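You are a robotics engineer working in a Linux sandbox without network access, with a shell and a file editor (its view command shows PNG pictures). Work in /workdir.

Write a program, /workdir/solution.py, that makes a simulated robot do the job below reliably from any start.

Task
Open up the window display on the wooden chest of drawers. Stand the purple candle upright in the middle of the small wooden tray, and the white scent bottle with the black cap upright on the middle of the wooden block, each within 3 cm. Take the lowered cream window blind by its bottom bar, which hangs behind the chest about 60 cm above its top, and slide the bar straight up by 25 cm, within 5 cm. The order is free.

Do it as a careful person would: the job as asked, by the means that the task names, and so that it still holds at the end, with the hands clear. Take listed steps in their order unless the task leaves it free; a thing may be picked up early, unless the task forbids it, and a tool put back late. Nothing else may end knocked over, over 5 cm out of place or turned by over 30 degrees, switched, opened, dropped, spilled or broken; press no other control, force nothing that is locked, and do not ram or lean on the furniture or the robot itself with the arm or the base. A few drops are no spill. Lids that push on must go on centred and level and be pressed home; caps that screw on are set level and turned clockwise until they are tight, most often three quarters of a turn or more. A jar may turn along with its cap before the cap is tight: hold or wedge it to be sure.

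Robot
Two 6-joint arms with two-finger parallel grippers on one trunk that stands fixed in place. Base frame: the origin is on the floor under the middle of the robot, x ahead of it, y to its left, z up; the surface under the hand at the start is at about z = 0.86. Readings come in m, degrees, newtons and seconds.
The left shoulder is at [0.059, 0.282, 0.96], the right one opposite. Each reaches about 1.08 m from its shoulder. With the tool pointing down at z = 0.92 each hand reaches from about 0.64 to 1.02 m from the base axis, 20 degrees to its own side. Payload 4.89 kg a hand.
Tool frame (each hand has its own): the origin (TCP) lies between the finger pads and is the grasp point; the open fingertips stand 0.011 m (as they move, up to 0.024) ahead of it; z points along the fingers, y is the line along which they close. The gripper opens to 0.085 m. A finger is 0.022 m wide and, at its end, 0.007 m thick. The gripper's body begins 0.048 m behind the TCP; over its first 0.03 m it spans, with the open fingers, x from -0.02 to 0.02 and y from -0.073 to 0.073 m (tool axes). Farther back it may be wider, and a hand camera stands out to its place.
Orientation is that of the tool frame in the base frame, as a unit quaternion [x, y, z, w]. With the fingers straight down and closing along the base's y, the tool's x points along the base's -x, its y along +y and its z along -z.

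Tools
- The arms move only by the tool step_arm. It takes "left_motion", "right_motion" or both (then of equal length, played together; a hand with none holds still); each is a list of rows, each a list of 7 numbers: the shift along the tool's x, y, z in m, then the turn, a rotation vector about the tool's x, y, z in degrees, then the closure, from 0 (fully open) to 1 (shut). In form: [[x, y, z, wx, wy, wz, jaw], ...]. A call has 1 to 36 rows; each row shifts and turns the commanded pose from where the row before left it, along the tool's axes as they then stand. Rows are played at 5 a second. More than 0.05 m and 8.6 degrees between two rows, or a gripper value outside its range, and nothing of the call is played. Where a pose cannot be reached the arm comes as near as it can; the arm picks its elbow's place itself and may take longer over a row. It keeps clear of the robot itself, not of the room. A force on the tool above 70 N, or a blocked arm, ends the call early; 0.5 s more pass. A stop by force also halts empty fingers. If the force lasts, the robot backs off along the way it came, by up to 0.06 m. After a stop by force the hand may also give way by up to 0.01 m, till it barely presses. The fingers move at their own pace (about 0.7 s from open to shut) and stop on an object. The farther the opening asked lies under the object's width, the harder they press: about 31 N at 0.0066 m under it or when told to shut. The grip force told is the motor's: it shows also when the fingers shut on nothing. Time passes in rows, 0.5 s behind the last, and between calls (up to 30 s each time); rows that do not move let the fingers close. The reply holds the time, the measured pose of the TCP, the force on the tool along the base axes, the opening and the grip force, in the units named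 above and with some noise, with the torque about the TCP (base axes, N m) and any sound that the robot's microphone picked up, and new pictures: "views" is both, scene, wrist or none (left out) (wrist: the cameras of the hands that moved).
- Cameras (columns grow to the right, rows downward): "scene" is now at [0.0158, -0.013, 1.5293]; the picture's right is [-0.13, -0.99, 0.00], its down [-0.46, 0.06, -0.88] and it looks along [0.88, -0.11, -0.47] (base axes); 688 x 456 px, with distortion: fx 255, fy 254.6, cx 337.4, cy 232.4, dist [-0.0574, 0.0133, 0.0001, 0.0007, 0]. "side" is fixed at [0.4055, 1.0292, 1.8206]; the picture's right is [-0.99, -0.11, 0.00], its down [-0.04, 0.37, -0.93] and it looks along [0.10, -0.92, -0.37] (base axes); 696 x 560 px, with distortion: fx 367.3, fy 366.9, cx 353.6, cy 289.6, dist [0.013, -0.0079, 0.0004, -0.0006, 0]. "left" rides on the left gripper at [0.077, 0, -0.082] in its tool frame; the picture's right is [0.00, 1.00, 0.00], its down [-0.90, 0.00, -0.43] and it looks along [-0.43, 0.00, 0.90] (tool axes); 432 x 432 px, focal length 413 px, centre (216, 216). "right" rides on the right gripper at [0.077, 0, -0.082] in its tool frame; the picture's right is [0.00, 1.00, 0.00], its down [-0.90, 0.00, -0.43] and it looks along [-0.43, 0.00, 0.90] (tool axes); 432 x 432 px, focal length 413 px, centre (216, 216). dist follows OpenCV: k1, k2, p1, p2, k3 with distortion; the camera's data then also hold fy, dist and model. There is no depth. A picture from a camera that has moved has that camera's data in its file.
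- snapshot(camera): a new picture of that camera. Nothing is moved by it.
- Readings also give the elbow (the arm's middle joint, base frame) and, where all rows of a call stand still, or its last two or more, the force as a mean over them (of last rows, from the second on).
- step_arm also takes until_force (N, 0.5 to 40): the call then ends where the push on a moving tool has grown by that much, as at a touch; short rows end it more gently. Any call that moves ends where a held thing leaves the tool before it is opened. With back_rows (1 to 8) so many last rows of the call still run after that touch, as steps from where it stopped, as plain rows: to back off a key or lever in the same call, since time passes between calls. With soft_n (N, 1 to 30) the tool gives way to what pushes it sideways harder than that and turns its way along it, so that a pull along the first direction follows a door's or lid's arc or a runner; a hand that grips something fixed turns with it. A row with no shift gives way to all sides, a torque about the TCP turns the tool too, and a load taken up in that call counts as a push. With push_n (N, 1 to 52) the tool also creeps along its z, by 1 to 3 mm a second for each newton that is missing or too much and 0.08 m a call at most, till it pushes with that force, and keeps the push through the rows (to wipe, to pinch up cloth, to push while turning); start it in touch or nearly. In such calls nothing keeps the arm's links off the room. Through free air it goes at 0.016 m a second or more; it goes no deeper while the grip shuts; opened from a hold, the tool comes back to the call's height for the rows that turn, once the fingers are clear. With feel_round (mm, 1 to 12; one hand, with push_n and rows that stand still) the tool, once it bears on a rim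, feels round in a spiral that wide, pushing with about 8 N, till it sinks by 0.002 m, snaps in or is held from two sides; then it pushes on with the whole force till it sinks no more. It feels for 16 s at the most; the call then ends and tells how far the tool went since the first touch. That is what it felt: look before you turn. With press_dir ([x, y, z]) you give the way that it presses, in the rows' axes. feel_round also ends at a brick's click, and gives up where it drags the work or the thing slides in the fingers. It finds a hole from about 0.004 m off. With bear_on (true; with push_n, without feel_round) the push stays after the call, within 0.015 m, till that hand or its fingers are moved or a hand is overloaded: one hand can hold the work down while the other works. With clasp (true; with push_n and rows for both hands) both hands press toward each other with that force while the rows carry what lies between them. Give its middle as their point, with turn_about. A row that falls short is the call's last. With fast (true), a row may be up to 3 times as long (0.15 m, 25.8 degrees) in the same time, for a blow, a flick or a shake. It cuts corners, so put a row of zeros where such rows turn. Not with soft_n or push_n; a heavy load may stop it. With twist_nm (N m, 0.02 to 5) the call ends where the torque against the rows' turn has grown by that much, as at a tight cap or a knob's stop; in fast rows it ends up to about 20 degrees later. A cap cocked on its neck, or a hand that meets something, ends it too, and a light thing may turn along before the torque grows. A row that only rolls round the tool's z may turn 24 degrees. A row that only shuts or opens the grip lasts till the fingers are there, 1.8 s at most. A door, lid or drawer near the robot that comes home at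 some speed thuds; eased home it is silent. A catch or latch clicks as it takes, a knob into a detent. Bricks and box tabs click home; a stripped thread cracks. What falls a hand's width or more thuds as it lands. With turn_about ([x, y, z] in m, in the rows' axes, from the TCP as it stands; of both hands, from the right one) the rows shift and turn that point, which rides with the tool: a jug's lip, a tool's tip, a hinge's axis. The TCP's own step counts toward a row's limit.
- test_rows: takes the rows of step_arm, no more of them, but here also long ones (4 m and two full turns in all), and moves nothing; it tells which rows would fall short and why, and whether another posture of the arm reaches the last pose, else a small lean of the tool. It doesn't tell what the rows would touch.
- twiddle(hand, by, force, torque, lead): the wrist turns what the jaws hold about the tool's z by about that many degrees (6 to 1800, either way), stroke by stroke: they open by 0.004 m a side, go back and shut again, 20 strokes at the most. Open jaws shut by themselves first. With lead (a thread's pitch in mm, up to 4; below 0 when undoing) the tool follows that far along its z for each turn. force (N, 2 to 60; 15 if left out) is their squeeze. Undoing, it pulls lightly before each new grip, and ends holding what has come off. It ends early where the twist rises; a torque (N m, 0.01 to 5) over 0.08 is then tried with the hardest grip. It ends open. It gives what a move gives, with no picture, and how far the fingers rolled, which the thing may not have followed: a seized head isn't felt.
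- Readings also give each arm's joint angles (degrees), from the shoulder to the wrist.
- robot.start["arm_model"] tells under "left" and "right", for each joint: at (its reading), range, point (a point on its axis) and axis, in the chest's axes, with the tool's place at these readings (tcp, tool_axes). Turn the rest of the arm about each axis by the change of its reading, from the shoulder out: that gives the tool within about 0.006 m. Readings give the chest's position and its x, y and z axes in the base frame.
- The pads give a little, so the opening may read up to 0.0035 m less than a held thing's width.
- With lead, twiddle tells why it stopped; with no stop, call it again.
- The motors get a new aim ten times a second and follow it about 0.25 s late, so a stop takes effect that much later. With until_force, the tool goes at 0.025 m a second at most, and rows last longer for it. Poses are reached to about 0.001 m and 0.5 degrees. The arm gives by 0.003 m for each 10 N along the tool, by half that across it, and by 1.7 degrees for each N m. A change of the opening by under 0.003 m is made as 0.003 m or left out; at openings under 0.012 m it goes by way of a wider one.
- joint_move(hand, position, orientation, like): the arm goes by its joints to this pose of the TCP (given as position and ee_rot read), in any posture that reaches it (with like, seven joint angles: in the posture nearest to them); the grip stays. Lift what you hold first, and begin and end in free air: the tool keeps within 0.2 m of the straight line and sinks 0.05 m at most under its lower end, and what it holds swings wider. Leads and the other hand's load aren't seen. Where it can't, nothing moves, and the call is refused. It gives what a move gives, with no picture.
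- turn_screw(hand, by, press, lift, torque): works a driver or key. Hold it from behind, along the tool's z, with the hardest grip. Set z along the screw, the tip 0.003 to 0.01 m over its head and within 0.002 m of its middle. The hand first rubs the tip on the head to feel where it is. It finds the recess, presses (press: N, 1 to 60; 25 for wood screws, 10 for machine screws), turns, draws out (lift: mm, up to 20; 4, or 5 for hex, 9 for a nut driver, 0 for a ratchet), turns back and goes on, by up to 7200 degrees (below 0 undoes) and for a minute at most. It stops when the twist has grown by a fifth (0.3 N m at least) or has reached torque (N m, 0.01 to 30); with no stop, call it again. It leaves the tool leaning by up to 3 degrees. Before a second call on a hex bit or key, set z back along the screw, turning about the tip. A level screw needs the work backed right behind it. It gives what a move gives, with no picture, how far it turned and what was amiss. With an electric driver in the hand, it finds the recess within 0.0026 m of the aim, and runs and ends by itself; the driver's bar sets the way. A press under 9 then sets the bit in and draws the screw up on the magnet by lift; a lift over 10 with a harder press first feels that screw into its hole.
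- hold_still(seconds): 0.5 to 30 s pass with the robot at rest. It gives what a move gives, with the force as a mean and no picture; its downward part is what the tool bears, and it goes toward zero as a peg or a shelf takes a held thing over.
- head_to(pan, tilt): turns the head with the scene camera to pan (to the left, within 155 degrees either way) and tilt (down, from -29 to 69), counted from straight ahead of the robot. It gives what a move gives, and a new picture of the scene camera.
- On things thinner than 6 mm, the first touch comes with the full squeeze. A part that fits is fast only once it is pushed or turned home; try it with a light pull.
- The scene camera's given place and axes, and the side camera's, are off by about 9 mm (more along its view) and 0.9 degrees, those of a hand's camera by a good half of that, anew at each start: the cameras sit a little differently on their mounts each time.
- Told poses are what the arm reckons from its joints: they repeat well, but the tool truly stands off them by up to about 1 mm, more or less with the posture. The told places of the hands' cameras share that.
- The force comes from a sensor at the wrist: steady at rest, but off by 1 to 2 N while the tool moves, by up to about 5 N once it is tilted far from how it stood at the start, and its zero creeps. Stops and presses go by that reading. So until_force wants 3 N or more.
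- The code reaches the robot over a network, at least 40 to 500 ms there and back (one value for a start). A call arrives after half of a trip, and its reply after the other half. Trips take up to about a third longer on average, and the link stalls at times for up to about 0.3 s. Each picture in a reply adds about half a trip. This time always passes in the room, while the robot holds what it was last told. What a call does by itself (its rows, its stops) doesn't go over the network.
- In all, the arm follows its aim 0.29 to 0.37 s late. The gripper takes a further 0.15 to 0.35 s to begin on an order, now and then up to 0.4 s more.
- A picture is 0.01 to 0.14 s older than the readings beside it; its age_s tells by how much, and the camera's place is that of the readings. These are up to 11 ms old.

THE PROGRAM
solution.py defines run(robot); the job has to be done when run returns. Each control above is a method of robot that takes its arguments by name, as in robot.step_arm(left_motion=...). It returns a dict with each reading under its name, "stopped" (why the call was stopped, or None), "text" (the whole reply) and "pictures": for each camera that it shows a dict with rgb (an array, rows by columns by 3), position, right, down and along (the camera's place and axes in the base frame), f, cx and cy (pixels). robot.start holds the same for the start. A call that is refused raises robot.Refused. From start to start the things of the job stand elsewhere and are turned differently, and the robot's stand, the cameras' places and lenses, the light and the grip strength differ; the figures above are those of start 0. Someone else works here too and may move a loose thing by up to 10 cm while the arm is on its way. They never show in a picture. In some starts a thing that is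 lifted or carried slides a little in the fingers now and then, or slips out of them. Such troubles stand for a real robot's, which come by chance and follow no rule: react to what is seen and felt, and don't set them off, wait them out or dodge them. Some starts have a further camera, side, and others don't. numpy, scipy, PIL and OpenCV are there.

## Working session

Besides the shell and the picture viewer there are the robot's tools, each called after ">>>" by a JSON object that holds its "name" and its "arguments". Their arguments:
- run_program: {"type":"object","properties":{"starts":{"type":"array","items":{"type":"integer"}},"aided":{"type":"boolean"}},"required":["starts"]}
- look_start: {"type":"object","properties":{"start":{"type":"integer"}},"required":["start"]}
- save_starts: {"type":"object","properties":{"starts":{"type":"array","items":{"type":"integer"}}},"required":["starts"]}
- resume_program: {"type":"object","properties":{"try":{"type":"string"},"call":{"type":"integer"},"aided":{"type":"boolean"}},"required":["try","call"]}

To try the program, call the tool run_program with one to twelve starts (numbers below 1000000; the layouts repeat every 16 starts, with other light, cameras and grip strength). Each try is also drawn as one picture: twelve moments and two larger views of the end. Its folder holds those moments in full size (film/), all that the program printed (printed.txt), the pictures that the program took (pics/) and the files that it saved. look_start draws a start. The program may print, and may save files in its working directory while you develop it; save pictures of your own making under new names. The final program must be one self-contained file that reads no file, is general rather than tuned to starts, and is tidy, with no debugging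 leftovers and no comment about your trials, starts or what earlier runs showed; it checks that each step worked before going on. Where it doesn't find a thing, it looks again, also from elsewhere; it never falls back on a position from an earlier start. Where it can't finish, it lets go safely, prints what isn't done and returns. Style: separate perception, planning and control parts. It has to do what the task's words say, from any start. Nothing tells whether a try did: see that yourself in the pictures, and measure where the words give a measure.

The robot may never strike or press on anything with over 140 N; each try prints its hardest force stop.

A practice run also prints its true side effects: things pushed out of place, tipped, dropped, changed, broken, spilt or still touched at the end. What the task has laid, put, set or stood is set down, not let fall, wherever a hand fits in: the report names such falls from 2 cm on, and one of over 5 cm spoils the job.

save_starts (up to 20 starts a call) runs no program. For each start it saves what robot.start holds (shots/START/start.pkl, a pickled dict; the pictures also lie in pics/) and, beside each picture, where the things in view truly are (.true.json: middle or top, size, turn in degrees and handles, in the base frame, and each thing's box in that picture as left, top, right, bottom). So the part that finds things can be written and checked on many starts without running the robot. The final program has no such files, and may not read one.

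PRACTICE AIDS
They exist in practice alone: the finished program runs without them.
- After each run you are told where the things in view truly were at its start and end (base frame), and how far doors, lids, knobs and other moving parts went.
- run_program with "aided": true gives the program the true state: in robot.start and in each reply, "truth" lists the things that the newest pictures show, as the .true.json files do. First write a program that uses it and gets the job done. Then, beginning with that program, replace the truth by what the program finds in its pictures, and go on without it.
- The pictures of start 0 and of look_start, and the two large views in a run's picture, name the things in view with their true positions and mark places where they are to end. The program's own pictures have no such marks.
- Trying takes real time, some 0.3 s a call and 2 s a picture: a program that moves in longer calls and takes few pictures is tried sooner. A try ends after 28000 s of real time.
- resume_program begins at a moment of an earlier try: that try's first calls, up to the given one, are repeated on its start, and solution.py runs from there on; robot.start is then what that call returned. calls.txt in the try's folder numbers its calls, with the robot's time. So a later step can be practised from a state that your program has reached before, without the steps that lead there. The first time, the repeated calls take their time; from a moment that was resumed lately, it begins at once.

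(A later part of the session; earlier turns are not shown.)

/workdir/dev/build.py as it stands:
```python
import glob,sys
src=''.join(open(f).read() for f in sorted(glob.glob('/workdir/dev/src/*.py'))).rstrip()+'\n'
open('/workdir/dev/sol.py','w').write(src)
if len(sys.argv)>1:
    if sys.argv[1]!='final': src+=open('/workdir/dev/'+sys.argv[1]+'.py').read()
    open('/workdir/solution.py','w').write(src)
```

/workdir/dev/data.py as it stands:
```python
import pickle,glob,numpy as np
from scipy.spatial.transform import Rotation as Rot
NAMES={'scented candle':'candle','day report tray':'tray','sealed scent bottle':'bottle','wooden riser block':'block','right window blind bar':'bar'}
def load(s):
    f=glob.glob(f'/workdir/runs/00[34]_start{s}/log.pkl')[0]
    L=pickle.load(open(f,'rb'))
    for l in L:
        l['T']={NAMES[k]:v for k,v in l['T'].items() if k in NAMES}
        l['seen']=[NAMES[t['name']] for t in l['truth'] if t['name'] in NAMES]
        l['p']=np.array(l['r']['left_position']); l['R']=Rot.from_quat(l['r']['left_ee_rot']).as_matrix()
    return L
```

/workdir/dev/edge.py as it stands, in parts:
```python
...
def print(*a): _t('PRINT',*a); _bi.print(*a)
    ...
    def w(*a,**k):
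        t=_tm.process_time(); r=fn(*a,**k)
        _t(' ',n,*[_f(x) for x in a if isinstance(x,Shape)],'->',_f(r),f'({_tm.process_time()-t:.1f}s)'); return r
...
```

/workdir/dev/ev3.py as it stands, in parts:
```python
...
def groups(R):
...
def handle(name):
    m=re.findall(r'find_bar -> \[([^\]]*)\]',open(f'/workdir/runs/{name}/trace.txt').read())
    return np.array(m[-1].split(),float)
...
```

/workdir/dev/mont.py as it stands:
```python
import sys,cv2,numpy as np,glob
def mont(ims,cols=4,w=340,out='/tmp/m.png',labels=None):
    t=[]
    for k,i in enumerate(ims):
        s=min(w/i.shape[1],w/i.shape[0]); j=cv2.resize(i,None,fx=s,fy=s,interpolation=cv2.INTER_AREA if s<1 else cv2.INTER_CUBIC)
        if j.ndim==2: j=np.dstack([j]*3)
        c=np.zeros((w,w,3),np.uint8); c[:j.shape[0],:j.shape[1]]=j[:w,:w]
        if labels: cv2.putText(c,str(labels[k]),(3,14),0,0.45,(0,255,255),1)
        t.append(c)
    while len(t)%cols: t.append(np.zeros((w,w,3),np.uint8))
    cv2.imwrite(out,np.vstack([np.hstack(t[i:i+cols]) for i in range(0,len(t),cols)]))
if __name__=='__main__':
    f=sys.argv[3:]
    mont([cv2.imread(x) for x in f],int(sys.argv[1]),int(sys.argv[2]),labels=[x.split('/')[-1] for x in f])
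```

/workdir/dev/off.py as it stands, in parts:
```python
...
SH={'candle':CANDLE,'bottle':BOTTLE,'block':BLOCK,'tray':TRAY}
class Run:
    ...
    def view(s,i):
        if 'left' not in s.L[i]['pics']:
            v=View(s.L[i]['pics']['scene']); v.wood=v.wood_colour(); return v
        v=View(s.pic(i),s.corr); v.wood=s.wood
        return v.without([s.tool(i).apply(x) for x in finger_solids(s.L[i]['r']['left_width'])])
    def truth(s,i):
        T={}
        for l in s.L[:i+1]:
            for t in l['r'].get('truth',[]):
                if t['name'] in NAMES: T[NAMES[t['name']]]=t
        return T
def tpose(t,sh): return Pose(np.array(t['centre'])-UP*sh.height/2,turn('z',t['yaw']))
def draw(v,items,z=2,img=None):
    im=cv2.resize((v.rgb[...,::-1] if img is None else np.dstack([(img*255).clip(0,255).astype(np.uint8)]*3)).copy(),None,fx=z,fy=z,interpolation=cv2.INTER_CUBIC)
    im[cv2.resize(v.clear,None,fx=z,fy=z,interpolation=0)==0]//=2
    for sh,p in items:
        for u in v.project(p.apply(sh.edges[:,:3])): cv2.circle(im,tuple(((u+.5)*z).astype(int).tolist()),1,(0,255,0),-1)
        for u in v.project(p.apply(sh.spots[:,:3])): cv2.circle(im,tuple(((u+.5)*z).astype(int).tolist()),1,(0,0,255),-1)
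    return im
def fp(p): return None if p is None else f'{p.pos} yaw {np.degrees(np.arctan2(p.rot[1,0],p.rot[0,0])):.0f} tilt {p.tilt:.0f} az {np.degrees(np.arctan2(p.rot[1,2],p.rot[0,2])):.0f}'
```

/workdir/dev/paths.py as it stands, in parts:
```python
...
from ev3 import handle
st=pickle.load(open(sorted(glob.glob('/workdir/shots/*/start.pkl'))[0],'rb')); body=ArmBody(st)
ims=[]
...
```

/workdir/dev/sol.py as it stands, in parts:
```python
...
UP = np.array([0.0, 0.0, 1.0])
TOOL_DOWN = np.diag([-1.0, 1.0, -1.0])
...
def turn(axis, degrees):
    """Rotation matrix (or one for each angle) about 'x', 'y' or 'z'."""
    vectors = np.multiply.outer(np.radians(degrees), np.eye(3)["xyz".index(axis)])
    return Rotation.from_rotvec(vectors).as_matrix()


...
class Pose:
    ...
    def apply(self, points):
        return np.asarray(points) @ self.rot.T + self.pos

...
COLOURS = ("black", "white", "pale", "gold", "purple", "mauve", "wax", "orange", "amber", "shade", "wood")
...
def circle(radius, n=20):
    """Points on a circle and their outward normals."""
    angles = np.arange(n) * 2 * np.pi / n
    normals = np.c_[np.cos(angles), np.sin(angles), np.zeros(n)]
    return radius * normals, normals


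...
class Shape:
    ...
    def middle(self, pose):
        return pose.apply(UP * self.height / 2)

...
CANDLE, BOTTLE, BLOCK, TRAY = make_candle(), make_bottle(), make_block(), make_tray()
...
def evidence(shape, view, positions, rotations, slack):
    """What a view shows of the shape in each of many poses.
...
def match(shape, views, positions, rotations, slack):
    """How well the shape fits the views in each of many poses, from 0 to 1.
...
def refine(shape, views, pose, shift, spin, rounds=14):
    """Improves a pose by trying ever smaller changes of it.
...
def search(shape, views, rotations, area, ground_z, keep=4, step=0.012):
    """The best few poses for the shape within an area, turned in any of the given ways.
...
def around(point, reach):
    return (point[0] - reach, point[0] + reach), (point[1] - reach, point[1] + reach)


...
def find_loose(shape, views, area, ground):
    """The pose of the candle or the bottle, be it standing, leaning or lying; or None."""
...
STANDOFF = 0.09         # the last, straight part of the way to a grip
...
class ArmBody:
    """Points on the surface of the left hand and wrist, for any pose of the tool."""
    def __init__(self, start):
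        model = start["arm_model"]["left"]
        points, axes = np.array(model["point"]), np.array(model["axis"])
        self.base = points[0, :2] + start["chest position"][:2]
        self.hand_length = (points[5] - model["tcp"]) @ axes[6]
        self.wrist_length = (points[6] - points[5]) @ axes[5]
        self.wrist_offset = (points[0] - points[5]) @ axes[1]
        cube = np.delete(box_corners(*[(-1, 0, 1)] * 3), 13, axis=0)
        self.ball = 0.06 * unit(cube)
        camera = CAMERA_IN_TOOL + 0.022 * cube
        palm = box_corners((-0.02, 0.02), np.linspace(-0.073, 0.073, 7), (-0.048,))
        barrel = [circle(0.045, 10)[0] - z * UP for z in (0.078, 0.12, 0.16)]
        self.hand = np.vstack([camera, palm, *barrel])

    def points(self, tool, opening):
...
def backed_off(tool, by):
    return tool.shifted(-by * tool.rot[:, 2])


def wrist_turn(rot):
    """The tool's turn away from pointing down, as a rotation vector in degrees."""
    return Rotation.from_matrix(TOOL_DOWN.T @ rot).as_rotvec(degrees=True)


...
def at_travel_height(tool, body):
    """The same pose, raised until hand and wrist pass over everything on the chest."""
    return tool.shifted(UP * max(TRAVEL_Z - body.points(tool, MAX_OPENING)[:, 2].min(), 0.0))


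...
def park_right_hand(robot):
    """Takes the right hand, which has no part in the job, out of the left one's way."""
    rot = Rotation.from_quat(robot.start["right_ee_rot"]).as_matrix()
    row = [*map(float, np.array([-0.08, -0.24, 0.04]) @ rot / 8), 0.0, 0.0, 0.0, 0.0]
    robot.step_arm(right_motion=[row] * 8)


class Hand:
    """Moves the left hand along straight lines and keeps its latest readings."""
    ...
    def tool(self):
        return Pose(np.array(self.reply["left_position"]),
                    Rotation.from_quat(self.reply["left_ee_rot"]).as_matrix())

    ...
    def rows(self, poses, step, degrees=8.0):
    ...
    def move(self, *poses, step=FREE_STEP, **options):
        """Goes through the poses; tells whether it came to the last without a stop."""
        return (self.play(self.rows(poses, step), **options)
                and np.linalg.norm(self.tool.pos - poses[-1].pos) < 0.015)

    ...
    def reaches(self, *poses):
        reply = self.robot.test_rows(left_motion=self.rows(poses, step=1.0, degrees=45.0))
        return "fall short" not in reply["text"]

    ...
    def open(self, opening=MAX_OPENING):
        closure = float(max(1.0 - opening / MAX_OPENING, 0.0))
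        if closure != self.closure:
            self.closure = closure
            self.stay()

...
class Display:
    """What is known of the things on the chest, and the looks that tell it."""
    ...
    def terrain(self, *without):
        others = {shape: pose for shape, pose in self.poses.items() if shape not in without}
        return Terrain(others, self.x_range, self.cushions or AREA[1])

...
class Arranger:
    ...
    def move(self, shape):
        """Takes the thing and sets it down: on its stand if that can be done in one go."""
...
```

```bash
cd /workdir && python3 dev/build.py && python3 - <<'E'
import sys; sys.path.insert(0,'/workdir/dev')
from off import *
from ev3 import handle
import sol
R=Run('009_start37'); V=[R.view(i) for i in (30,31,32,33)]; T=R.truth(33)
D=Display(None,None,None,handle('009_start37')); D.poses={SH[k]:tpose(T[k],SH[k]) for k in ('block','tray','candle')}
sol.FOUND=0
p=find_loose(BOTTLE,V,around(T['bottle']['centre'],.05),D.terrain(CANDLE,BOTTLE)); print(fp(p),BOTTLE.middle(p))
for v in V:
    e=evidence(BOTTLE,v,p.pos[None],p.rot[None],.001); print(e[0],e[1]/e[2],dict((c,(round(h/w,2),round(w,1))) for c,h,w in zip(COLOURS,e[3][0],e[4][0]) if w>0.1))
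mont([draw(v,[(BOTTLE,p)]) for v in V+[R.view(28),R.view(29)]],3,430)
E
```

```text
[0.5637 0.0729 0.8881] yaw 111 tilt 90 az -158 [0.5032 0.0491 0.8881]
[1.] [0.4227] {'black': (np.float64(0.93), np.float64(6.5)), 'white': (np.float64(0.45), np.float64(0.3)), 'pale': (np.float64(0.93), np.float64(11.6)), 'gold': (np.float64(0.83), np.float64(3.2))}
[1.] [0.4055] {'black': (np.float64(0.6), np.float64(10.1)), 'white': (np.float64(0.49), np.float64(14.9)), 'pale': (np.float64(1.0), np.float64(6.0)), 'gold': (np.float64(0.64), np.float64(2.9))}
[1.] [0.2508] {'black': (np.float64(0.77), np.float64(7.7)), 'white': (np.float64(0.09), np.float64(7.1)), 'pale': (np.float64(0.91), np.float64(11.0)), 'gold': (np.float64(0.84), np.float64(3.1))}
[1.] [0.2793] {'black': (np.float64(0.47), np.float64(6.5)), 'pale': (np.float64(0.85), np.float64(13.6)), 'gold': (np.float64(0.74), np.float64(3.3))}
```

View /tmp/m.png

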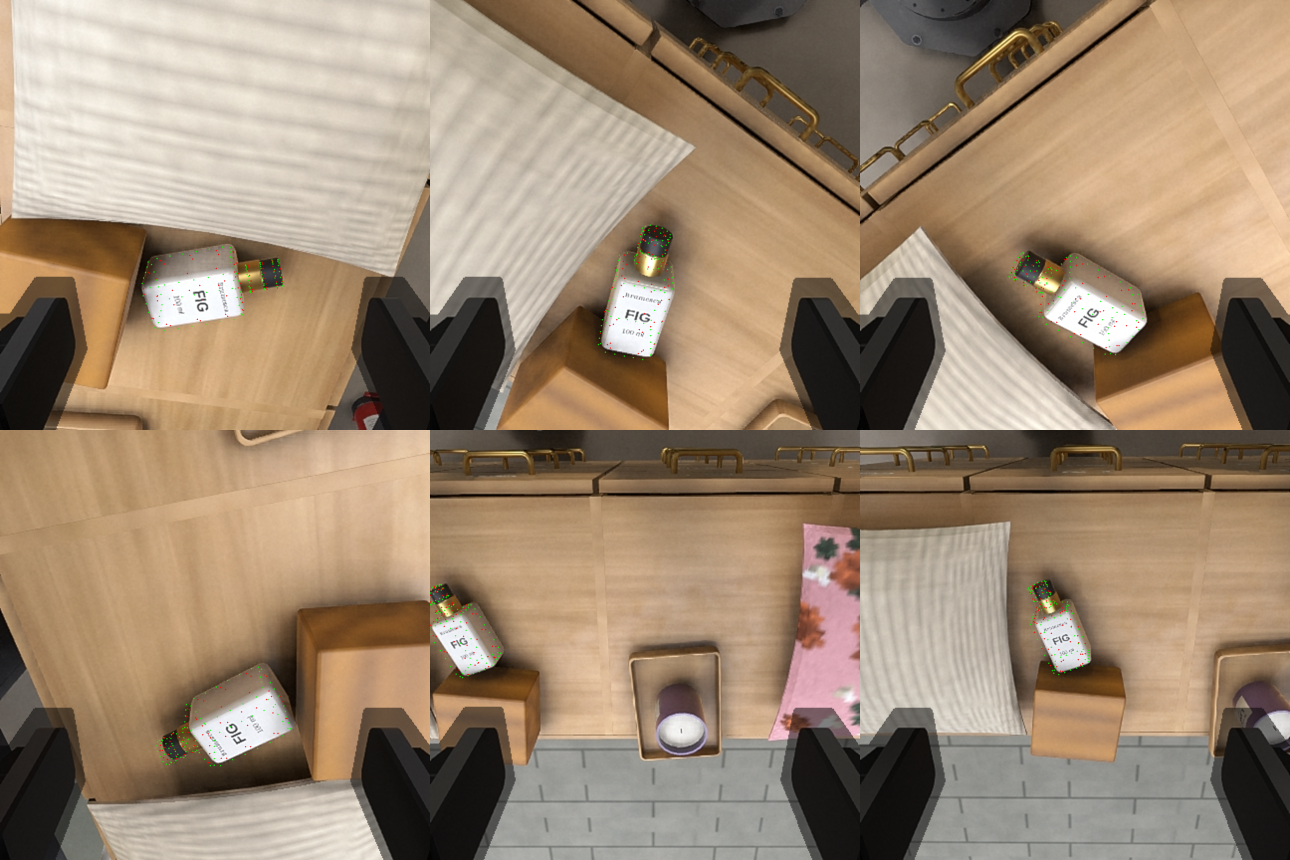

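```bash
cd /workdir && python3 - <<'E'
import glob,re
for d in sorted(glob.glob('runs/00[789]_*')):
    L=open(d+'/trace.txt').read().split('\n'); pics=[]
    for i,l in enumerate(L):
        if ' PIC ' in l: pics.append(l)
        m=re.match(r'\s+(find_again|find_loose) (candle|bottle) -> None',l)
        if m:
            g=lambda s: re.search(r"\('%s', (\[[^\]]*\]), (\d+)"%m[2],s)
            a,b=g(pics[-1]),g(pics[-3])
            print(d[5:],m[1],m[2],pics[-1].split()[2],L[i-1].strip(),a and a.groups(),b and b[1])
E
```

```text
007_start16 find_loose bottle 22 scores [0.29, 0.35, 0.28, 0.37, 0.29, 0.32, 0.25, 0.32, 0.28, 0.3, 0.26, 0.32, 0.29] ('[0.491, 0.122, 0.887]', '90') [0.491, 0.122, 0.887]
007_start16 find_again bottle 27 scores [0.46, 0.39, 0.39, 0.4] ('[0.491, 0.122, 0.887]', '90') [0.491, 0.122, 0.887]
007_start16 find_loose bottle 32 scores [0.3, 0.3, 0.29, 0.3, 0.29, 0.3, 0.26, 0.33, 0.28, 0.31, 0.26, 0.35, 0.28] ('[0.491, 0.122, 0.887]', '90') [0.491, 0.122, 0.887]
007_start18 find_loose bottle 37 scores [0.3, 0.35, 0.29, 0.31, 0.32, 0.33, 0.32, 0.33, 0.3, 0.36, 0.27, 0.33, 0.3] ('[0.499, 0.12, 0.887]', '90') [0.499, 0.12, 0.887]
007_start18 find_loose bottle 50 scores [0.31, 0.34, 0.3, 0.35, 0.32, 0.33, 0.31, 0.34, 0.33, 0.36, 0.33, 0.32, 0.31] ('[0.499, 0.119, 0.887]', '90') [0.499, 0.119, 0.887]
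007_start18 find_again bottle 52 scores [0.45, 0.42, 0.42, 0.34] ('[0.499, 0.119, 0.887]', '90') [0.499, 0.119, 0.887]
007_start18 find_loose bottle 57 scores [0.31, 0.32, 0.33, 0.35, 0.32, 0.33, 0.31, 0.36, 0.3, 0.35, 0.34, 0.32, 0.31] ('[0.499, 0.119, 0.887]', '90') [0.499, 0.119, 0.887]
007_start18 find_again bottle 59 scores [0.43, 0.4, 0.35, 0.34] ('[0.499, 0.119, 0.887]', '90') [0.499, 0.119, 0.887]
007_start18 find_loose bottle 64 scores [0.31, 0.36, 0.3, 0.34, 0.32, 0.33, 0.32, 0.33, 0.31, 0.36, 0.33, 0.31, 0.31] ('[0.499, 0.119, 0.887]', '90') [0.499, 0.119, 0.887]
007_start18 find_again bottle 67 scores [0.43, 0.38, 0.34, 0.41] ('[0.499, 0.119, 0.887]', '90') [0.499, 0.119, 0.887]
007_start18 find_loose bottle 72 scores [0.3, 0.34, 0.3, 0.34, 0.32, 0.35, 0.32, 0.33, 0.32, 0.35, 0.26, 0.32, 0.3] ('[0.499, 0.119, 0.887]', '90') [0.499, 0.119, 0.887]
007_start18 find_loose bottle 78 scores [0.3, 0.35, 0.3, 0.35, 0.32, 0.35, 0.32, 0.33, 0.31, 0.35, 0.27, 0.32, 0.3] ('[0.499, 0.119, 0.887]', '90') [0.499, 0.119, 0.887]
007_start19 find_loose candle 25 scores [0.33, 0.38, 0.35, 0.42, 0.45, 0.46, 0.37, 0.41, 0.37, 0.41, 0.45, 0.46, 0.33] ('[0.417, 0.438, 0.898]', '90') [0.417, 0.438, 0.898]
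007_start19 find_loose candle 33 scores [0.33, 0.4, 0.32, 0.38, 0.46, 0.48, 0.38, 0.41, 0.38, 0.41, 0.46, 0.48, 0.33] ('[0.417, 0.438, 0.898]', '90') [0.417, 0.438, 0.898]
007_start19 find_loose candle 39 scores [0.32, 0.43, 0.27, 0.44, 0.46, 0.47, 0.38, 0.41, 0.38, 0.41, 0.46, 0.47, 0.32] ('[0.417, 0.438, 0.898]', '90') [0.417, 0.438, 0.898]
007_start19 find_loose candle 45 scores [0.36, 0.43, 0.33, 0.43, 0.48, 0.48, 0.38, 0.41, 0.36, 0.42, 0.48, 0.48, 0.32] ('[0.417, 0.438, 0.898]', '90') [0.417, 0.438, 0.898]
007_start19 find_loose candle 51 scores [0.33, 0.38, 0.34, 0.39, 0.46, 0.48, 0.37, 0.41, 0.46, 0.48, 0.37, 0.41, 0.33] ('[0.417, 0.438, 0.898]', '90') [0.417, 0.438, 0.898]
007_start19 find_loose candle 57 scores [0.33, 0.42, 0.36, 0.39, 0.47, 0.47, 0.37, 0.41, 0.46, 0.47, 0.37, 0.41, 0.32] ('[0.417, 0.438, 0.898]', '90') [0.417, 0.438, 0.898]
007_start19 find_loose candle 63 scores [0.36, 0.43, 0.26, 0.32, 0.46, 0.47, 0.38, 0.41, 0.38, 0.41, 0.46, 0.47, 0.32] ('[0.417, 0.438, 0.898]', '90') [0.417, 0.438, 0.898]
007_start19 find_loose candle 69 scores [0.32, 0.39, 0.35, 0.43, 0.47, 0.47, 0.38, 0.41, 0.38, 0.41, 0.47, 0.47, 0.33] ('[0.417, 0.438, 0.898]', '90') [0.417, 0.438, 0.898]
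007_start19 find_loose candle 75 scores [0.32, 0.42, 0.32, 0.42, 0.47, 0.47, 0.38, 0.41, 0.38, 0.41, 0.47, 0.47, 0.32] ('[0.417, 0.438, 0.898]', '90') [0.417, 0.438, 0.898]
007_start20 find_again candle 16 scores [0.39, 0.31, 0.3, 0.35] ('[0.423, 0.307, 0.898]', '90') [0.423, 0.307, 0.898]
007_start20 find_loose bottle 29 scores [0.3, 0.32, 0.31, 0.31, 0.26, 0.32, 0.27, 0.27, 0.27, 0.32, 0.27, 0.32, 0.31] ('[0.445, 0.151, 0.887]', '90') [0.445, 0.151, 0.887]
007_start20 find_again bottle 34 scores [0.39, 0.33, 0.44, 0.37] ('[0.445, 0.151, 0.887]', '90') [0.445, 0.151, 0.887]
007_start20 find_loose bottle 39 scores [0.3, 0.33, 0.29, 0.33, 0.27, 0.32, 0.27, 0.28, 0.29, 0.32, 0.27, 0.28, 0.3] ('[0.445, 0.151, 0.887]', '90') [0.445, 0.151, 0.887]
007_start20 find_again candle 44 scores [0.38, 0.32, 0.3, 0.33] ('[0.423, 0.307, 0.898]', '90') [0.423, 0.307, 0.898]
007_start20 find_again candle 54 scores [0.39, 0.32, 0.37, 0.3] ('[0.423, 0.307, 0.898]', '90') [0.423, 0.307, 0.898]
007_start20 find_loose bottle 59 scores [0.29, 0.34, 0.3, 0.33, 0.26, 0.32, 0.28, 0.28, 0.28, 0.31, 0.26, 0.33, 0.3] ('[0.445, 0.151, 0.887]', '90') [0.445, 0.151, 0.887]
007_start20 find_again bottle 64 scores [0.36, 0.3, 0.32, 0.32] ('[0.445, 0.151, 0.887]', '90') [0.445, 0.151, 0.887]
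007_start20 find_loose bottle 69 scores [0.28, 0.32, 0.3, 0.3, 0.27, 0.28, 0.25, 0.3, 0.24, 0.33, 0.28, 0.3, 0.3] ('[0.445, 0.151, 0.887]', '90') [0.445, 0.151, 0.887]
007_start20 find_again bottle 74 scores [0.35, 0.37, 0.35, 0.35] ('[0.445, 0.151, 0.887]', '90') [0.445, 0.151, 0.887]
007_start20 find_loose bottle 79 scores [0.28, 0.34, 0.29, 0.33, 0.25, 0.31, 0.27, 0.28, 0.24, 0.33, 0.27, 0.3, 0.28] ('[0.445, 0.151, 0.887]', '90') [0.445, 0.151, 0.887]
007_start20 find_again candle 84 scores [0.38, 0.32, 0.3, 0.34] ('[0.423, 0.307, 0.898]', '90') [0.423, 0.307, 0.898]
007_start20 find_loose bottle 89 scores [0.26, 0.31, 0.27, 0.31, 0.24, 0.33, 0.28, 0.3, 0.24, 0.31, 0.28, 0.3, 0.27] ('[0.445, 0.151, 0.887]', '90') [0.445, 0.151, 0.887]
007_start20 find_again candle 94 scores [0.37, 0.32, 0.3, 0.35] ('[0.423, 0.307, 0.898]', '90') [0.423, 0.307, 0.898]
007_start20 find_loose bottle 99 scores [0.29, 0.33, 0.28, 0.28, 0.25, 0.33, 0.28, 0.28, 0.26, 0.32, 0.27, 0.3, 0.28] ('[0.445, 0.151, 0.887]', '90') [0.445, 0.151, 0.887]
007_start20 find_again bottle 104 scores [0.31, 0.28, 0.26, 0.31] ('[0.445, 0.151, 0.887]', '90') [0.445, 0.151, 0.887]
007_start20 find_loose bottle 109 scores [0.29, 0.33, 0.29, 0.33, 0.26, 0.32, 0.28, 0.29, 0.26, 0.32, 0.28, 0.32, 0.29] ('[0.445, 0.151, 0.887]', '90') [0.445, 0.151, 0.887]
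007_start20 find_again bottle 114 scores [0.4, 0.41, 0.36, 0.37] ('[0.445, 0.151, 0.887]', '90') [0.445, 0.151, 0.887]
007_start20 find_loose bottle 119 scores [0.29, 0.33, 0.28, 0.33, 0.25, 0.34, 0.26, 0.29, 0.27, 0.28, 0.26, 0.29, 0.28] ('[0.445, 0.151, 0.887]', '90') [0.445, 0.151, 0.887]
007_start20 find_again candle 124 scores [0.39, 0.32, 0.3, 0.36] ('[0.423, 0.307, 0.898]', '90') [0.423, 0.307, 0.898]
007_start20 find_loose bottle 129 scores [0.29, 0.34, 0.3, 0.34, 0.26, 0.31, 0.28, 0.31, 0.27, 0.28, 0.25, 0.33, 0.3] ('[0.445, 0.151, 0.887]', '90') [0.445, 0.151, 0.887]
007_start20 find_again candle 134 scores [0.38, 0.31, 0.29, 0.36] ('[0.423, 0.307, 0.898]', '90') [0.423, 0.307, 0.898]
007_start20 find_loose bottle 139 scores [0.28, 0.28, 0.28, 0.31, 0.25, 0.33, 0.26, 0.31, 0.27, 0.28, 0.26, 0.29, 0.27] ('[0.445, 0.151, 0.887]', '90') [0.445, 0.151, 0.887]
007_start20 find_loose bottle 159 scores [0.29, 0.3, 0.29, 0.32, 0.25, 0.33, 0.28, 0.29, 0.25, 0.33, 0.28, 0.31, 0.28] ('[0.447, 0.151, 0.887]', '90') [0.447, 0.151, 0.887]
007_start21 find_again candle 16 scores [0.44, 0.45, 0.4, 0.45] ('[0.474, 0.367, 0.898]', '90') [0.474, 0.367, 0.898]
007_start21 find_again candle 42 scores [0.44, 0.45, 0.4, 0.44] ('[0.474, 0.367, 0.898]', '90') [0.474, 0.367, 0.898]
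007_start21 find_again candle 49 scores [0.43, 0.45, 0.4, 0.43] ('[0.474, 0.367, 0.898]', '90') [0.474, 0.367, 0.898]
007_start21 find_again candle 56 scores [0.43, 0.45, 0.45, 0.4] ('[0.474, 0.367, 0.898]', '90') [0.474, 0.367, 0.898]
007_start21 find_again candle 63 scores [0.44, 0.46, 0.46, 0.36] ('[0.474, 0.367, 0.898]', '90') [0.474, 0.367, 0.898]
007_start21 find_again candle 70 scores [0.43, 0.45, 0.45, 0.4] ('[0.474, 0.367, 0.898]', '90') [0.474, 0.367, 0.898]
007_start21 find_again candle 77 scores [0.44, 0.46, 0.46, 0.39] ('[0.474, 0.367, 0.898]', '90') [0.474, 0.367, 0.898]
008_start29 find_loose bottle 12 scores [0.41, 0.38, 0.41, 0.39, 0.24, 0.34, 0.24, 0.26, 0.25, 0.33, 0.21, 0.22, 0.41] ('[0.397, 0.001, 0.925]', '0') [0.397, 0.001, 0.925]
008_start29 find_again bottle 14 scores [0.39, 0.22, 0.27, 0.28] ('[0.397, 0.001, 0.925]', '0') [0.397, 0.001, 0.925]
008_start29 find_loose bottle 24 scores [0.41, 0.39, 0.41, 0.39, 0.25, 0.31, 0.24, 0.31, 0.25, 0.32, 0.25, 0.33, 0.41] ('[0.397, 0.001, 0.925]', '0') [0.397, 0.001, 0.925]
008_start29 find_again bottle 26 scores [0.47, 0.31, 0.35, 0.37] ('[0.397, 0.001, 0.925]', '0') [0.397, 0.001, 0.925]
008_start29 find_loose bottle 31 scores [0.41, 0.39, 0.41, 0.39, 0.24, 0.33, 0.24, 0.33, 0.24, 0.33, 0.25, 0.35, 0.41] ('[0.397, 0.001, 0.925]', '0') [0.397, 0.001, 0.925]
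008_start33 find_again candle 39 scores [0.42, 0.38, 0.4, 0.38] ('[0.534, 0.394, 0.911]', '113') [0.534, 0.394, 0.911]
009_start34 find_again candle 9 scores [0.17, 0.19, 0.19, 0.37] ('[0.5, 0.422, 0.902]', '0') [0.515, 0.324, 0.902]
009_start35 find_loose candle 41 scores [0.46, 0.44] ('[0.473, 0.424, 0.898]', '90') [0.473, 0.424, 0.898]
009_start35 find_loose candle 52 scores [0.47, 0.44] ('[0.473, 0.424, 0.898]', '90') [0.473, 0.424, 0.898]
009_start35 find_again candle 55 scores [0.39, 0.38, 0.34, 0.42] ('[0.473, 0.424, 0.898]', '90') [0.473, 0.424, 0.898]
009_start35 find_loose candle 65 scores [0.47, 0.44] ('[0.473, 0.424, 0.898]', '90') [0.473, 0.424, 0.898]
009_start35 find_again candle 68 scores [0.31, 0.31, 0.27, 0.31] ('[0.473, 0.424, 0.898]', '90') [0.473, 0.424, 0.898]
009_start35 find_loose candle 78 scores [0.47, 0.44] ('[0.473, 0.424, 0.898]', '90') [0.473, 0.424, 0.898]
009_start35 find_loose candle 89 scores [0.47, 0.41] ('[0.473, 0.424, 0.898]', '90') [0.473, 0.424, 0.898]
009_start35 find_loose candle 100 scores [0.47, 0.44] ('[0.473, 0.424, 0.898]', '90') [0.473, 0.424, 0.898]
009_start37 find_loose bottle 33 scores [0.48, 0.27] ('[0.506, 0.05, 0.887]', '90') [0.506, 0.05, 0.887]
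009_start37 find_loose bottle 44 scores [0.47, 0.29] ('[0.506, 0.05, 0.887]', '90') [0.506, 0.05, 0.887]
009_start37 find_loose bottle 55 scores [0.48, 0.26] ('[0.506, 0.05, 0.887]', '90') [0.506, 0.05, 0.887]
009_start37 find_loose bottle 77 scores [0.48, 0.29] ('[0.506, 0.05, 0.887]', '90') [0.506, 0.05, 0.887]
009_start37 find_loose bottle 88 scores [0.48, 0.28] ('[0.506, 0.05, 0.887]', '90') [0.506, 0.05, 0.887]
009_start37 find_loose bottle 99 scores [0.48, 0.28] ('[0.506, 0.05, 0.887]', '90') [0.506, 0.05, 0.887]
009_start38 find_again bottle 41 scores [0.41, 0.39, 0.41, 0.31] ('[0.468, 0.201, 0.888]', '90') [0.468, 0.201, 0.888]
009_start39 find_loose bottle 33 scores [0.48, 0.25] ('[0.439, 0.063, 0.887]', '90') [0.439, 0.063, 0.887]
009_start39 find_again bottle 39 scores [0.42, 0.42, 0.31, 0.41] ('[0.439, 0.063, 0.887]', '90') [0.439, 0.063, 0.887]
009_start39 find_loose bottle 45 scores [0.48, 0.24] ('[0.439, 0.063, 0.887]', '90') [0.439, 0.063, 0.887]
009_start39 find_again bottle 51 scores [0.42, 0.41, 0.32, 0.42] ('[0.439, 0.063, 0.887]', '90') [0.439, 0.063, 0.887]
009_start40 find_again candle 55 scores [0.26, 0.29, 0.31, 0.24] ('[0.387, 0.225, 0.898]', '90') [0.403, 0.337, 0.898]
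009_start41 find_again candle 17 scores [0.39, 0.4, 0.4, 0.37] ('[0.335, 0.367, 0.898]', '90') [0.43, 0.371, 0.898]
```

```bash
cd /workdir && cat > dev/close.py <<'E'
import sys; sys.path.insert(0,'/workdir/dev')
from off import *
from ev3 import handle,groups
import sol
def studied(R,name,i,k):
    """pose of thing k from the last study before picture i"""
    sh=SH[k]; T=R.truth(i)
    for g,st in groups(R)[::-1]:
        for j,m in st[::-1]:
            c=(R.tool(j).pos+R.tool(j+m-1).pos)/2; Tj=R.truth(j+1)
            if j<i and np.hypot(*(np.array(Tj[k]['centre'])-c)[:2])<.075:
                D=Display(None,None,None,handle(name)); D.poses={SH[q]:tpose(Tj[q],SH[q]) for q in ('block','tray')}
                f=sol.FOUND; sol.FOUND=0; V=[R.view(j+q) for q in range(m)]
                p=sol.find_loose(sh,V,around(Tj[k]['centre'],.05),D.terrain()); sol.FOUND=f
                return p,V
def ev(sh,v,p):
    e=evidence(sh,v,p.pos[None],p.rot[None],.001)
    return f'sight {e[0][0]:.2f} edge {e[1][0]/(e[2][0]+1e-9):.2f} '+' '.join(f'{c}:{h/w:.2f}({w:.0f})' for c,h,w in zip(COLOURS,e[3][0],e[4][0]) if w>0.3)
if __name__=='__main__':
    ims=[]
    for a in sys.argv[1:]:
        name,i,k=a.split(':'); i=int(i); R=Run(name); sh=SH[k]; p,V=studied(R,name,i,k); v=R.view(i); T=R.truth(i)[k]
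        h=refine(sh,[v],p,(.003,.003,0),(0,0,3))
        print(a,'study err',(sh.middle(p)-T['centre']).round(3),f'{p.tilt:.0f} s {match(sh,V,p.pos[None],p.rot[None],.001)[0]:.2f} here {h.score:.2f}',(sh.middle(h.pose)-T['centre']).round(3),ev(sh,v,h.pose))
        ims.append(draw(v,[(sh,h.pose)]))
    mont(ims,3,420)
E
python3 dev/close.py 009_start35:55:candle 009_start35:68:candle 009_start38:41:bottle 009_start39:39:bottle 009_start40:55:candle 009_start41:17:candle
```

```text
009_start35:55:candle study err [0.007 0.004 0.016] 106 s 0.47 here 0.45 [0.008 0.    0.016] sight 1.00 edge 0.36 purple:0.59(16)
009_start35:68:candle study err [0.007 0.005 0.015] 107 s 0.47 here 0.46 [0.007 0.009 0.015] sight 1.00 edge 0.33 purple:0.68(16)
009_start38:41:bottle study err [-0.001 -0.     0.005] 89 s 0.58 here 0.41 [-0.    -0.001  0.005] sight 1.00 edge 0.35 black:0.48(7) white:0.44(16) pale:0.67(2) gold:0.43(1)
009_start39:39:bottle study err [-0.001  0.004  0.002] 90 s 0.48 here 0.49 [-0.     0.001  0.002] sight 1.00 edge 0.52 black:0.52(7) white:0.15(16) pale:0.88(1) gold:0.93(1)
009_start40:55:candle study err [0.016 0.112 0.001] 91 s 0.68 here 0.04 [0.016 0.095 0.001] sight 1.00 edge 0.12 purple:0.06(19) wax:0.14(2)
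009_start41:17:candle study err [0.096 0.004 0.   ] 91 s 0.63 here 0.33 [ 0.082 -0.     0.   ] sight 1.00 edge 0.23 purple:0.34(22) wax:0.78(20)
```

View /tmp/m.png

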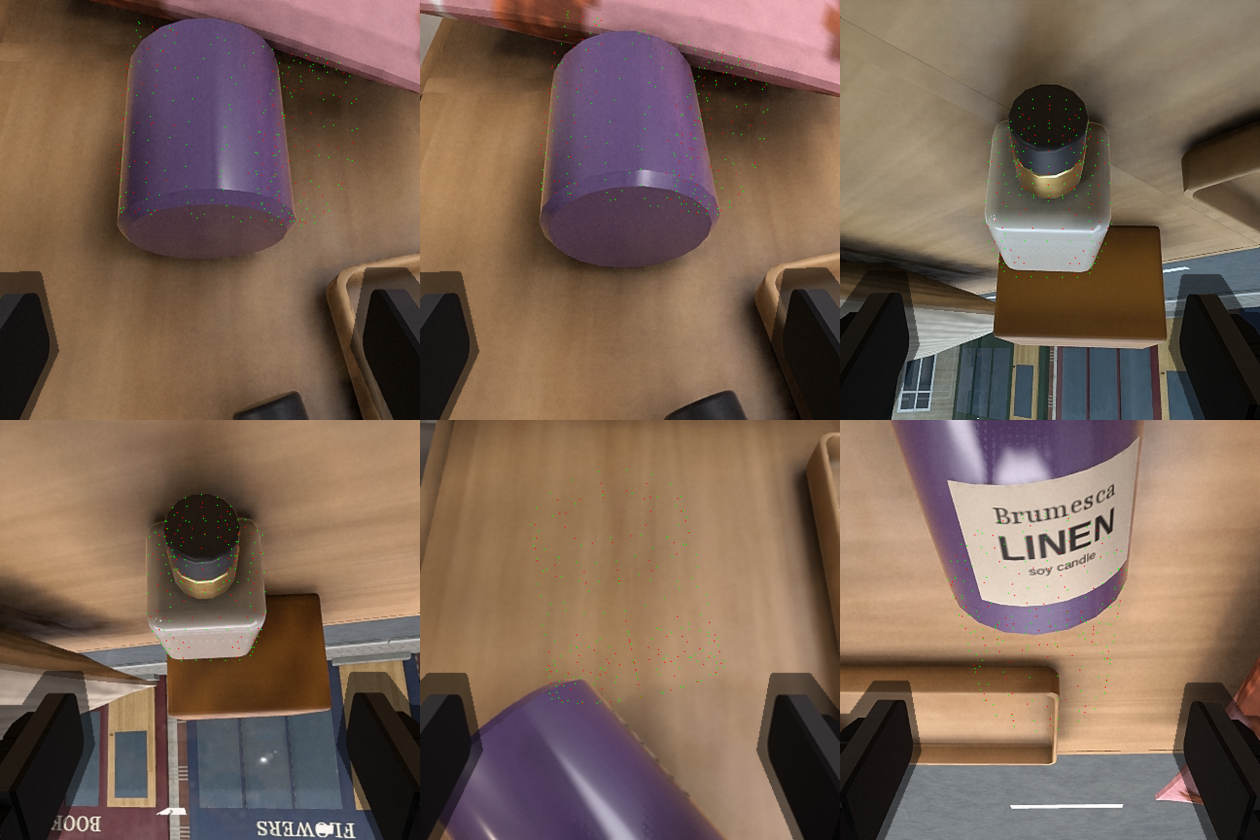

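```bash
cd /workdir && cat dev/build.py && (cat dev/sol.py; cat <<'E'

def run(robot):
    import pickle
    hand, body = Hand(robot), ArmBody(robot.start)
    park_right_hand(robot)
    hand.move(Pose(np.array([0.4,0.2,1.2]),TOOL_DOWN))
    rng=np.random.default_rng(1); out=[]
    while len(out)<700:
        az=rng.uniform(0,360); R=turn('z',az)@turn('y',rng.choice([0,25,35,45,55,65]))@turn('z',rng.choice([0,180]))@TOOL_DOWN
        p=np.array([rng.uniform(.3,.7),rng.uniform(-.02,.48),rng.choice([.9,.9,.93,1.02])]); t=Pose(p,R)
        if np.linalg.norm(wrist_turn(R))>165: continue
        s=backed_off(t,STANDOFF)
        r=robot.test_rows(left_motion=hand.rows([at_travel_height(s,body),s,t],step=1.0,degrees=45.0))
        out.append((p,R,r['text'][:400]))
    pickle.dump(out,open('reach.pkl','wb'))
E
) > solution.py
```

```text
import glob,sys
src=''.join(open(f).read() for f in sorted(glob.glob('/workdir/dev/src/*.py'))).rstrip()+'\n'
open('/workdir/dev/sol.py','w').write(src)
if len(sys.argv)>1:
    if sys.argv[1]!='final': src+=open('/workdir/dev/'+sys.argv[1]+'.py').read()
    open('/workdir/solution.py','w').write(src)
```

>>> {"name": "run_program", "arguments": {"starts": [0], "aided": true}}

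```text
start 0: the program ran to its end; ended at 259 s after 702 calls; force stops 0; side effects: none; picture: runs/010_start0/film.png
truly, at the start (base frame, m): scented candle middle [0.454, 0.333, 0.902], turned 16.0 degrees; day report tray middle [0.636, 0.242, 0.872], turned 156.0 degrees; sealed scent bottle middle [0.385, 0.129, 0.925], turned -32.0 degrees; wooden riser block middle [0.641, 0.035, 0.905], turned -118.0 degrees; right window blind bar middle [0.719, 0.25, 1.485], slid to 0.0 (shut 0.0, open 0.875); scatter cushion middle [0.518, -0.219, 0.918]
truly, at the end (base frame, m): scented candle middle [0.454, 0.333, 0.902], turned 16.0 degrees; day report tray middle [0.636, 0.242, 0.872], turned 156.0 degrees; sealed scent bottle middle [0.385, 0.129, 0.925], turned -32.0 degrees; wooden riser block middle [0.641, 0.035, 0.905], turned -118.0 degrees; right window blind bar middle [0.719, 0.25, 1.485], slid to 0.0 (shut 0.0, open 0.875)
truly, parts that move: right window blind bar slides from 0 (shut) to 875 (open) mm: 0 at the start, 0 to 0 on the way, 0 at the end
```

```bash
cd /workdir && python3 dev/build.py final && cp runs/010_start0/reach.pkl dev/ && python3 - <<'E'
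import sys,re,collections; sys.path.insert(0,'/workdir/dev')
from off import *
out=pickle.load(open('dev/reach.pkl','rb'))
st=pickle.load(open(sorted(glob.glob('/workdir/shots/*/start.pkl'))[0],'rb')); body=ArmBody(st)
print(body.base,body.hand_length,body.wrist_length,body.wrist_offset)
c=collections.Counter(re.sub(r'[0-9.]+','',t)[:90] for _,_,t in out); print(c.most_common(8))
import matplotlib; matplotlib.use('Agg'); import matplotlib.pyplot as plt
f,a=plt.subplots(1,2,figsize=(13,7))
for p,R,t in out:
    s=backed_off(Pose(p,R),STANDOFF); w=s.apply(-body.hand_length*UP); bad='fall short' in t
    col='g' if not bad else 'r' if 'body' in t else 'b'
    a[0].plot(w[0],w[1],'.',c=col); b=body.points(s,.08)[-4*26:].reshape(4,26,3).mean(1); a[1].plot(b[1,0],b[1,1],'.',c=col)
for x in a: x.axis('equal'); x.grid()
plt.tight_layout(); plt.savefig('/tmp/m.png',dpi=90)
E
```

```text
[0.0601 0.4199] 0.24205082000000006 0.09995964999999997 0.13401599999999997
[('every row is in reach', 598), ('left hand would fall short: row , ,  (row : joint  at its end ( is at the shoulder); short', 25), ('left hand would fall short: row ,  (row : joint  at its end ( is at the shoulder); short b', 21), ("left hand would fall short: row , ,  (row : the arm would meet the robot's body; short by ", 13), ('left hand would fall short: row  (row : joint  at its end ( is at the shoulder); short by ', 12), ("left hand would fall short: row  (row : the arm would meet the robot's body; short by  m a", 11), ("left hand would fall short: row ,  (row : the arm would meet the robot's body; short by  m", 10), ("left hand would fall short: row , ,  (row : the arm can't take that pose from this posture", 3)]Traceback (most recent call last):
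  File "<stdin>", line 7, in <module>
ModuleNotFoundError: No module named 'matplotlib'
```

View /tmp/m.png

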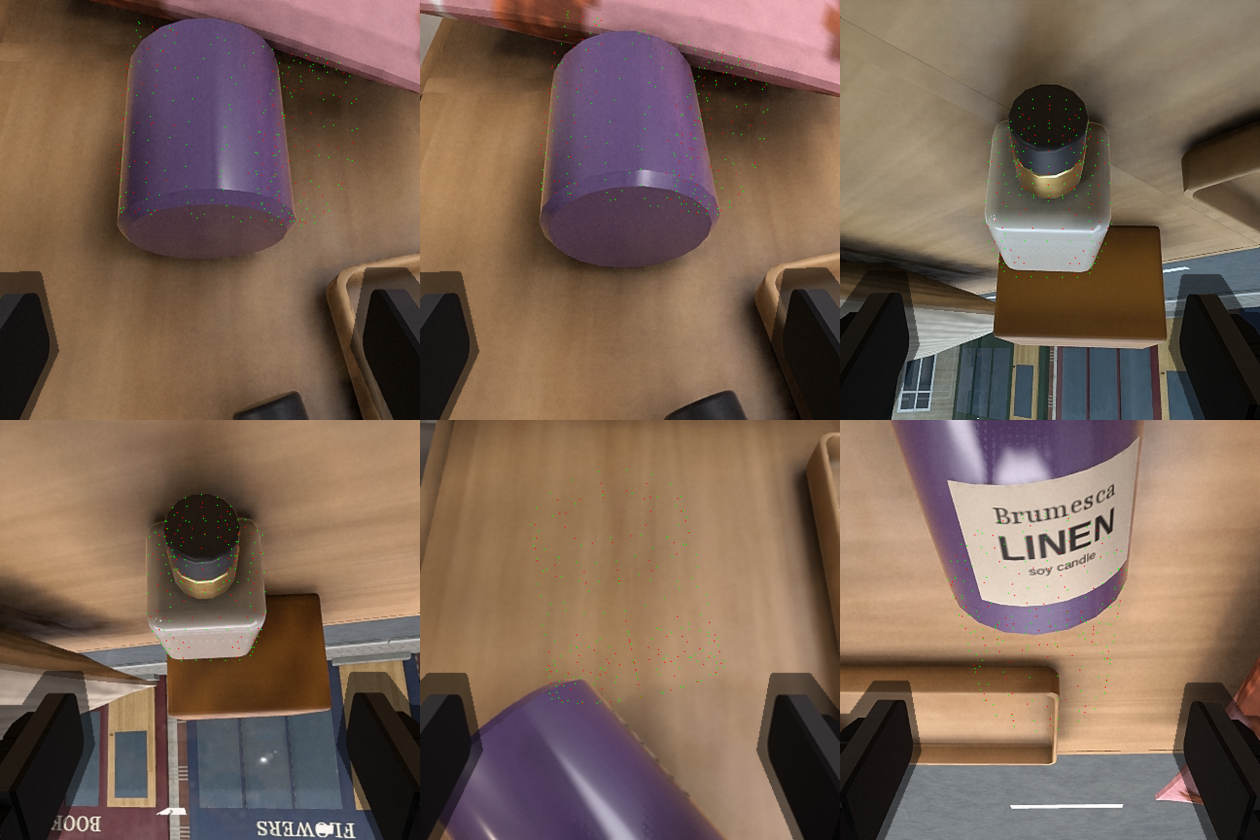

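```bash
cd /workdir && python3 - <<'E'
import sys,re,collections; sys.path.insert(0,'/workdir/dev')
from off import *
out=pickle.load(open('dev/reach.pkl','rb'))
st=pickle.load(open(sorted(glob.glob('/workdir/shots/*/start.pkl'))[0],'rb')); body=ArmBody(st)
print(collections.Counter(re.findall(r'joint (\d) at its end',' '.join(t for _,_,t in out))), st['arm_model']['left']['range'])
im=np.full((700,1200,3),255,np.uint8)
def px(p,o): return (int(o+(0.8-p[1])*500),int((1.1-p[0])*600))
for o in (0,600):
    for g in np.arange(-.3,1.1,.1):
        cv2.line(im,px((g,-.3),o),px((g,.8),o),(220,220,220)); cv2.putText(im,f'{g:.1f}',px((g,.8),o),0,.4,(0,0,0))
        if g<.8: cv2.line(im,px((0,g),o),px((1.1,g),o),(220,220,220)); cv2.putText(im,f'{g:.1f}',px((-.03,g),o),0,.4,(0,0,0))
for p,R,t in out:
    s=backed_off(Pose(p,R),STANDOFF); w=s.apply(-body.hand_length*UP); bad='fall short' in t
    col=(0,170,0) if not bad else (0,0,255) if 'body' in t else (255,0,0)
    b=body.points(s,.08)[-4*26:].reshape(4,26,3).mean(1)
    cv2.circle(im,px(w,0),3,col,-1); cv2.circle(im,px(b[1],600),3,col,-1)
cv2.imwrite('/tmp/m.png',im)
E
```

```text
Counter({'3': 46, '6': 15}) [[-170.0, 170.0], [-95.0, 112.0], [0.0, 0.0], [2.0, 164.0], [-66.0, 273.0], [-170.0, 170.0], [-175.0, 175.0]]
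```

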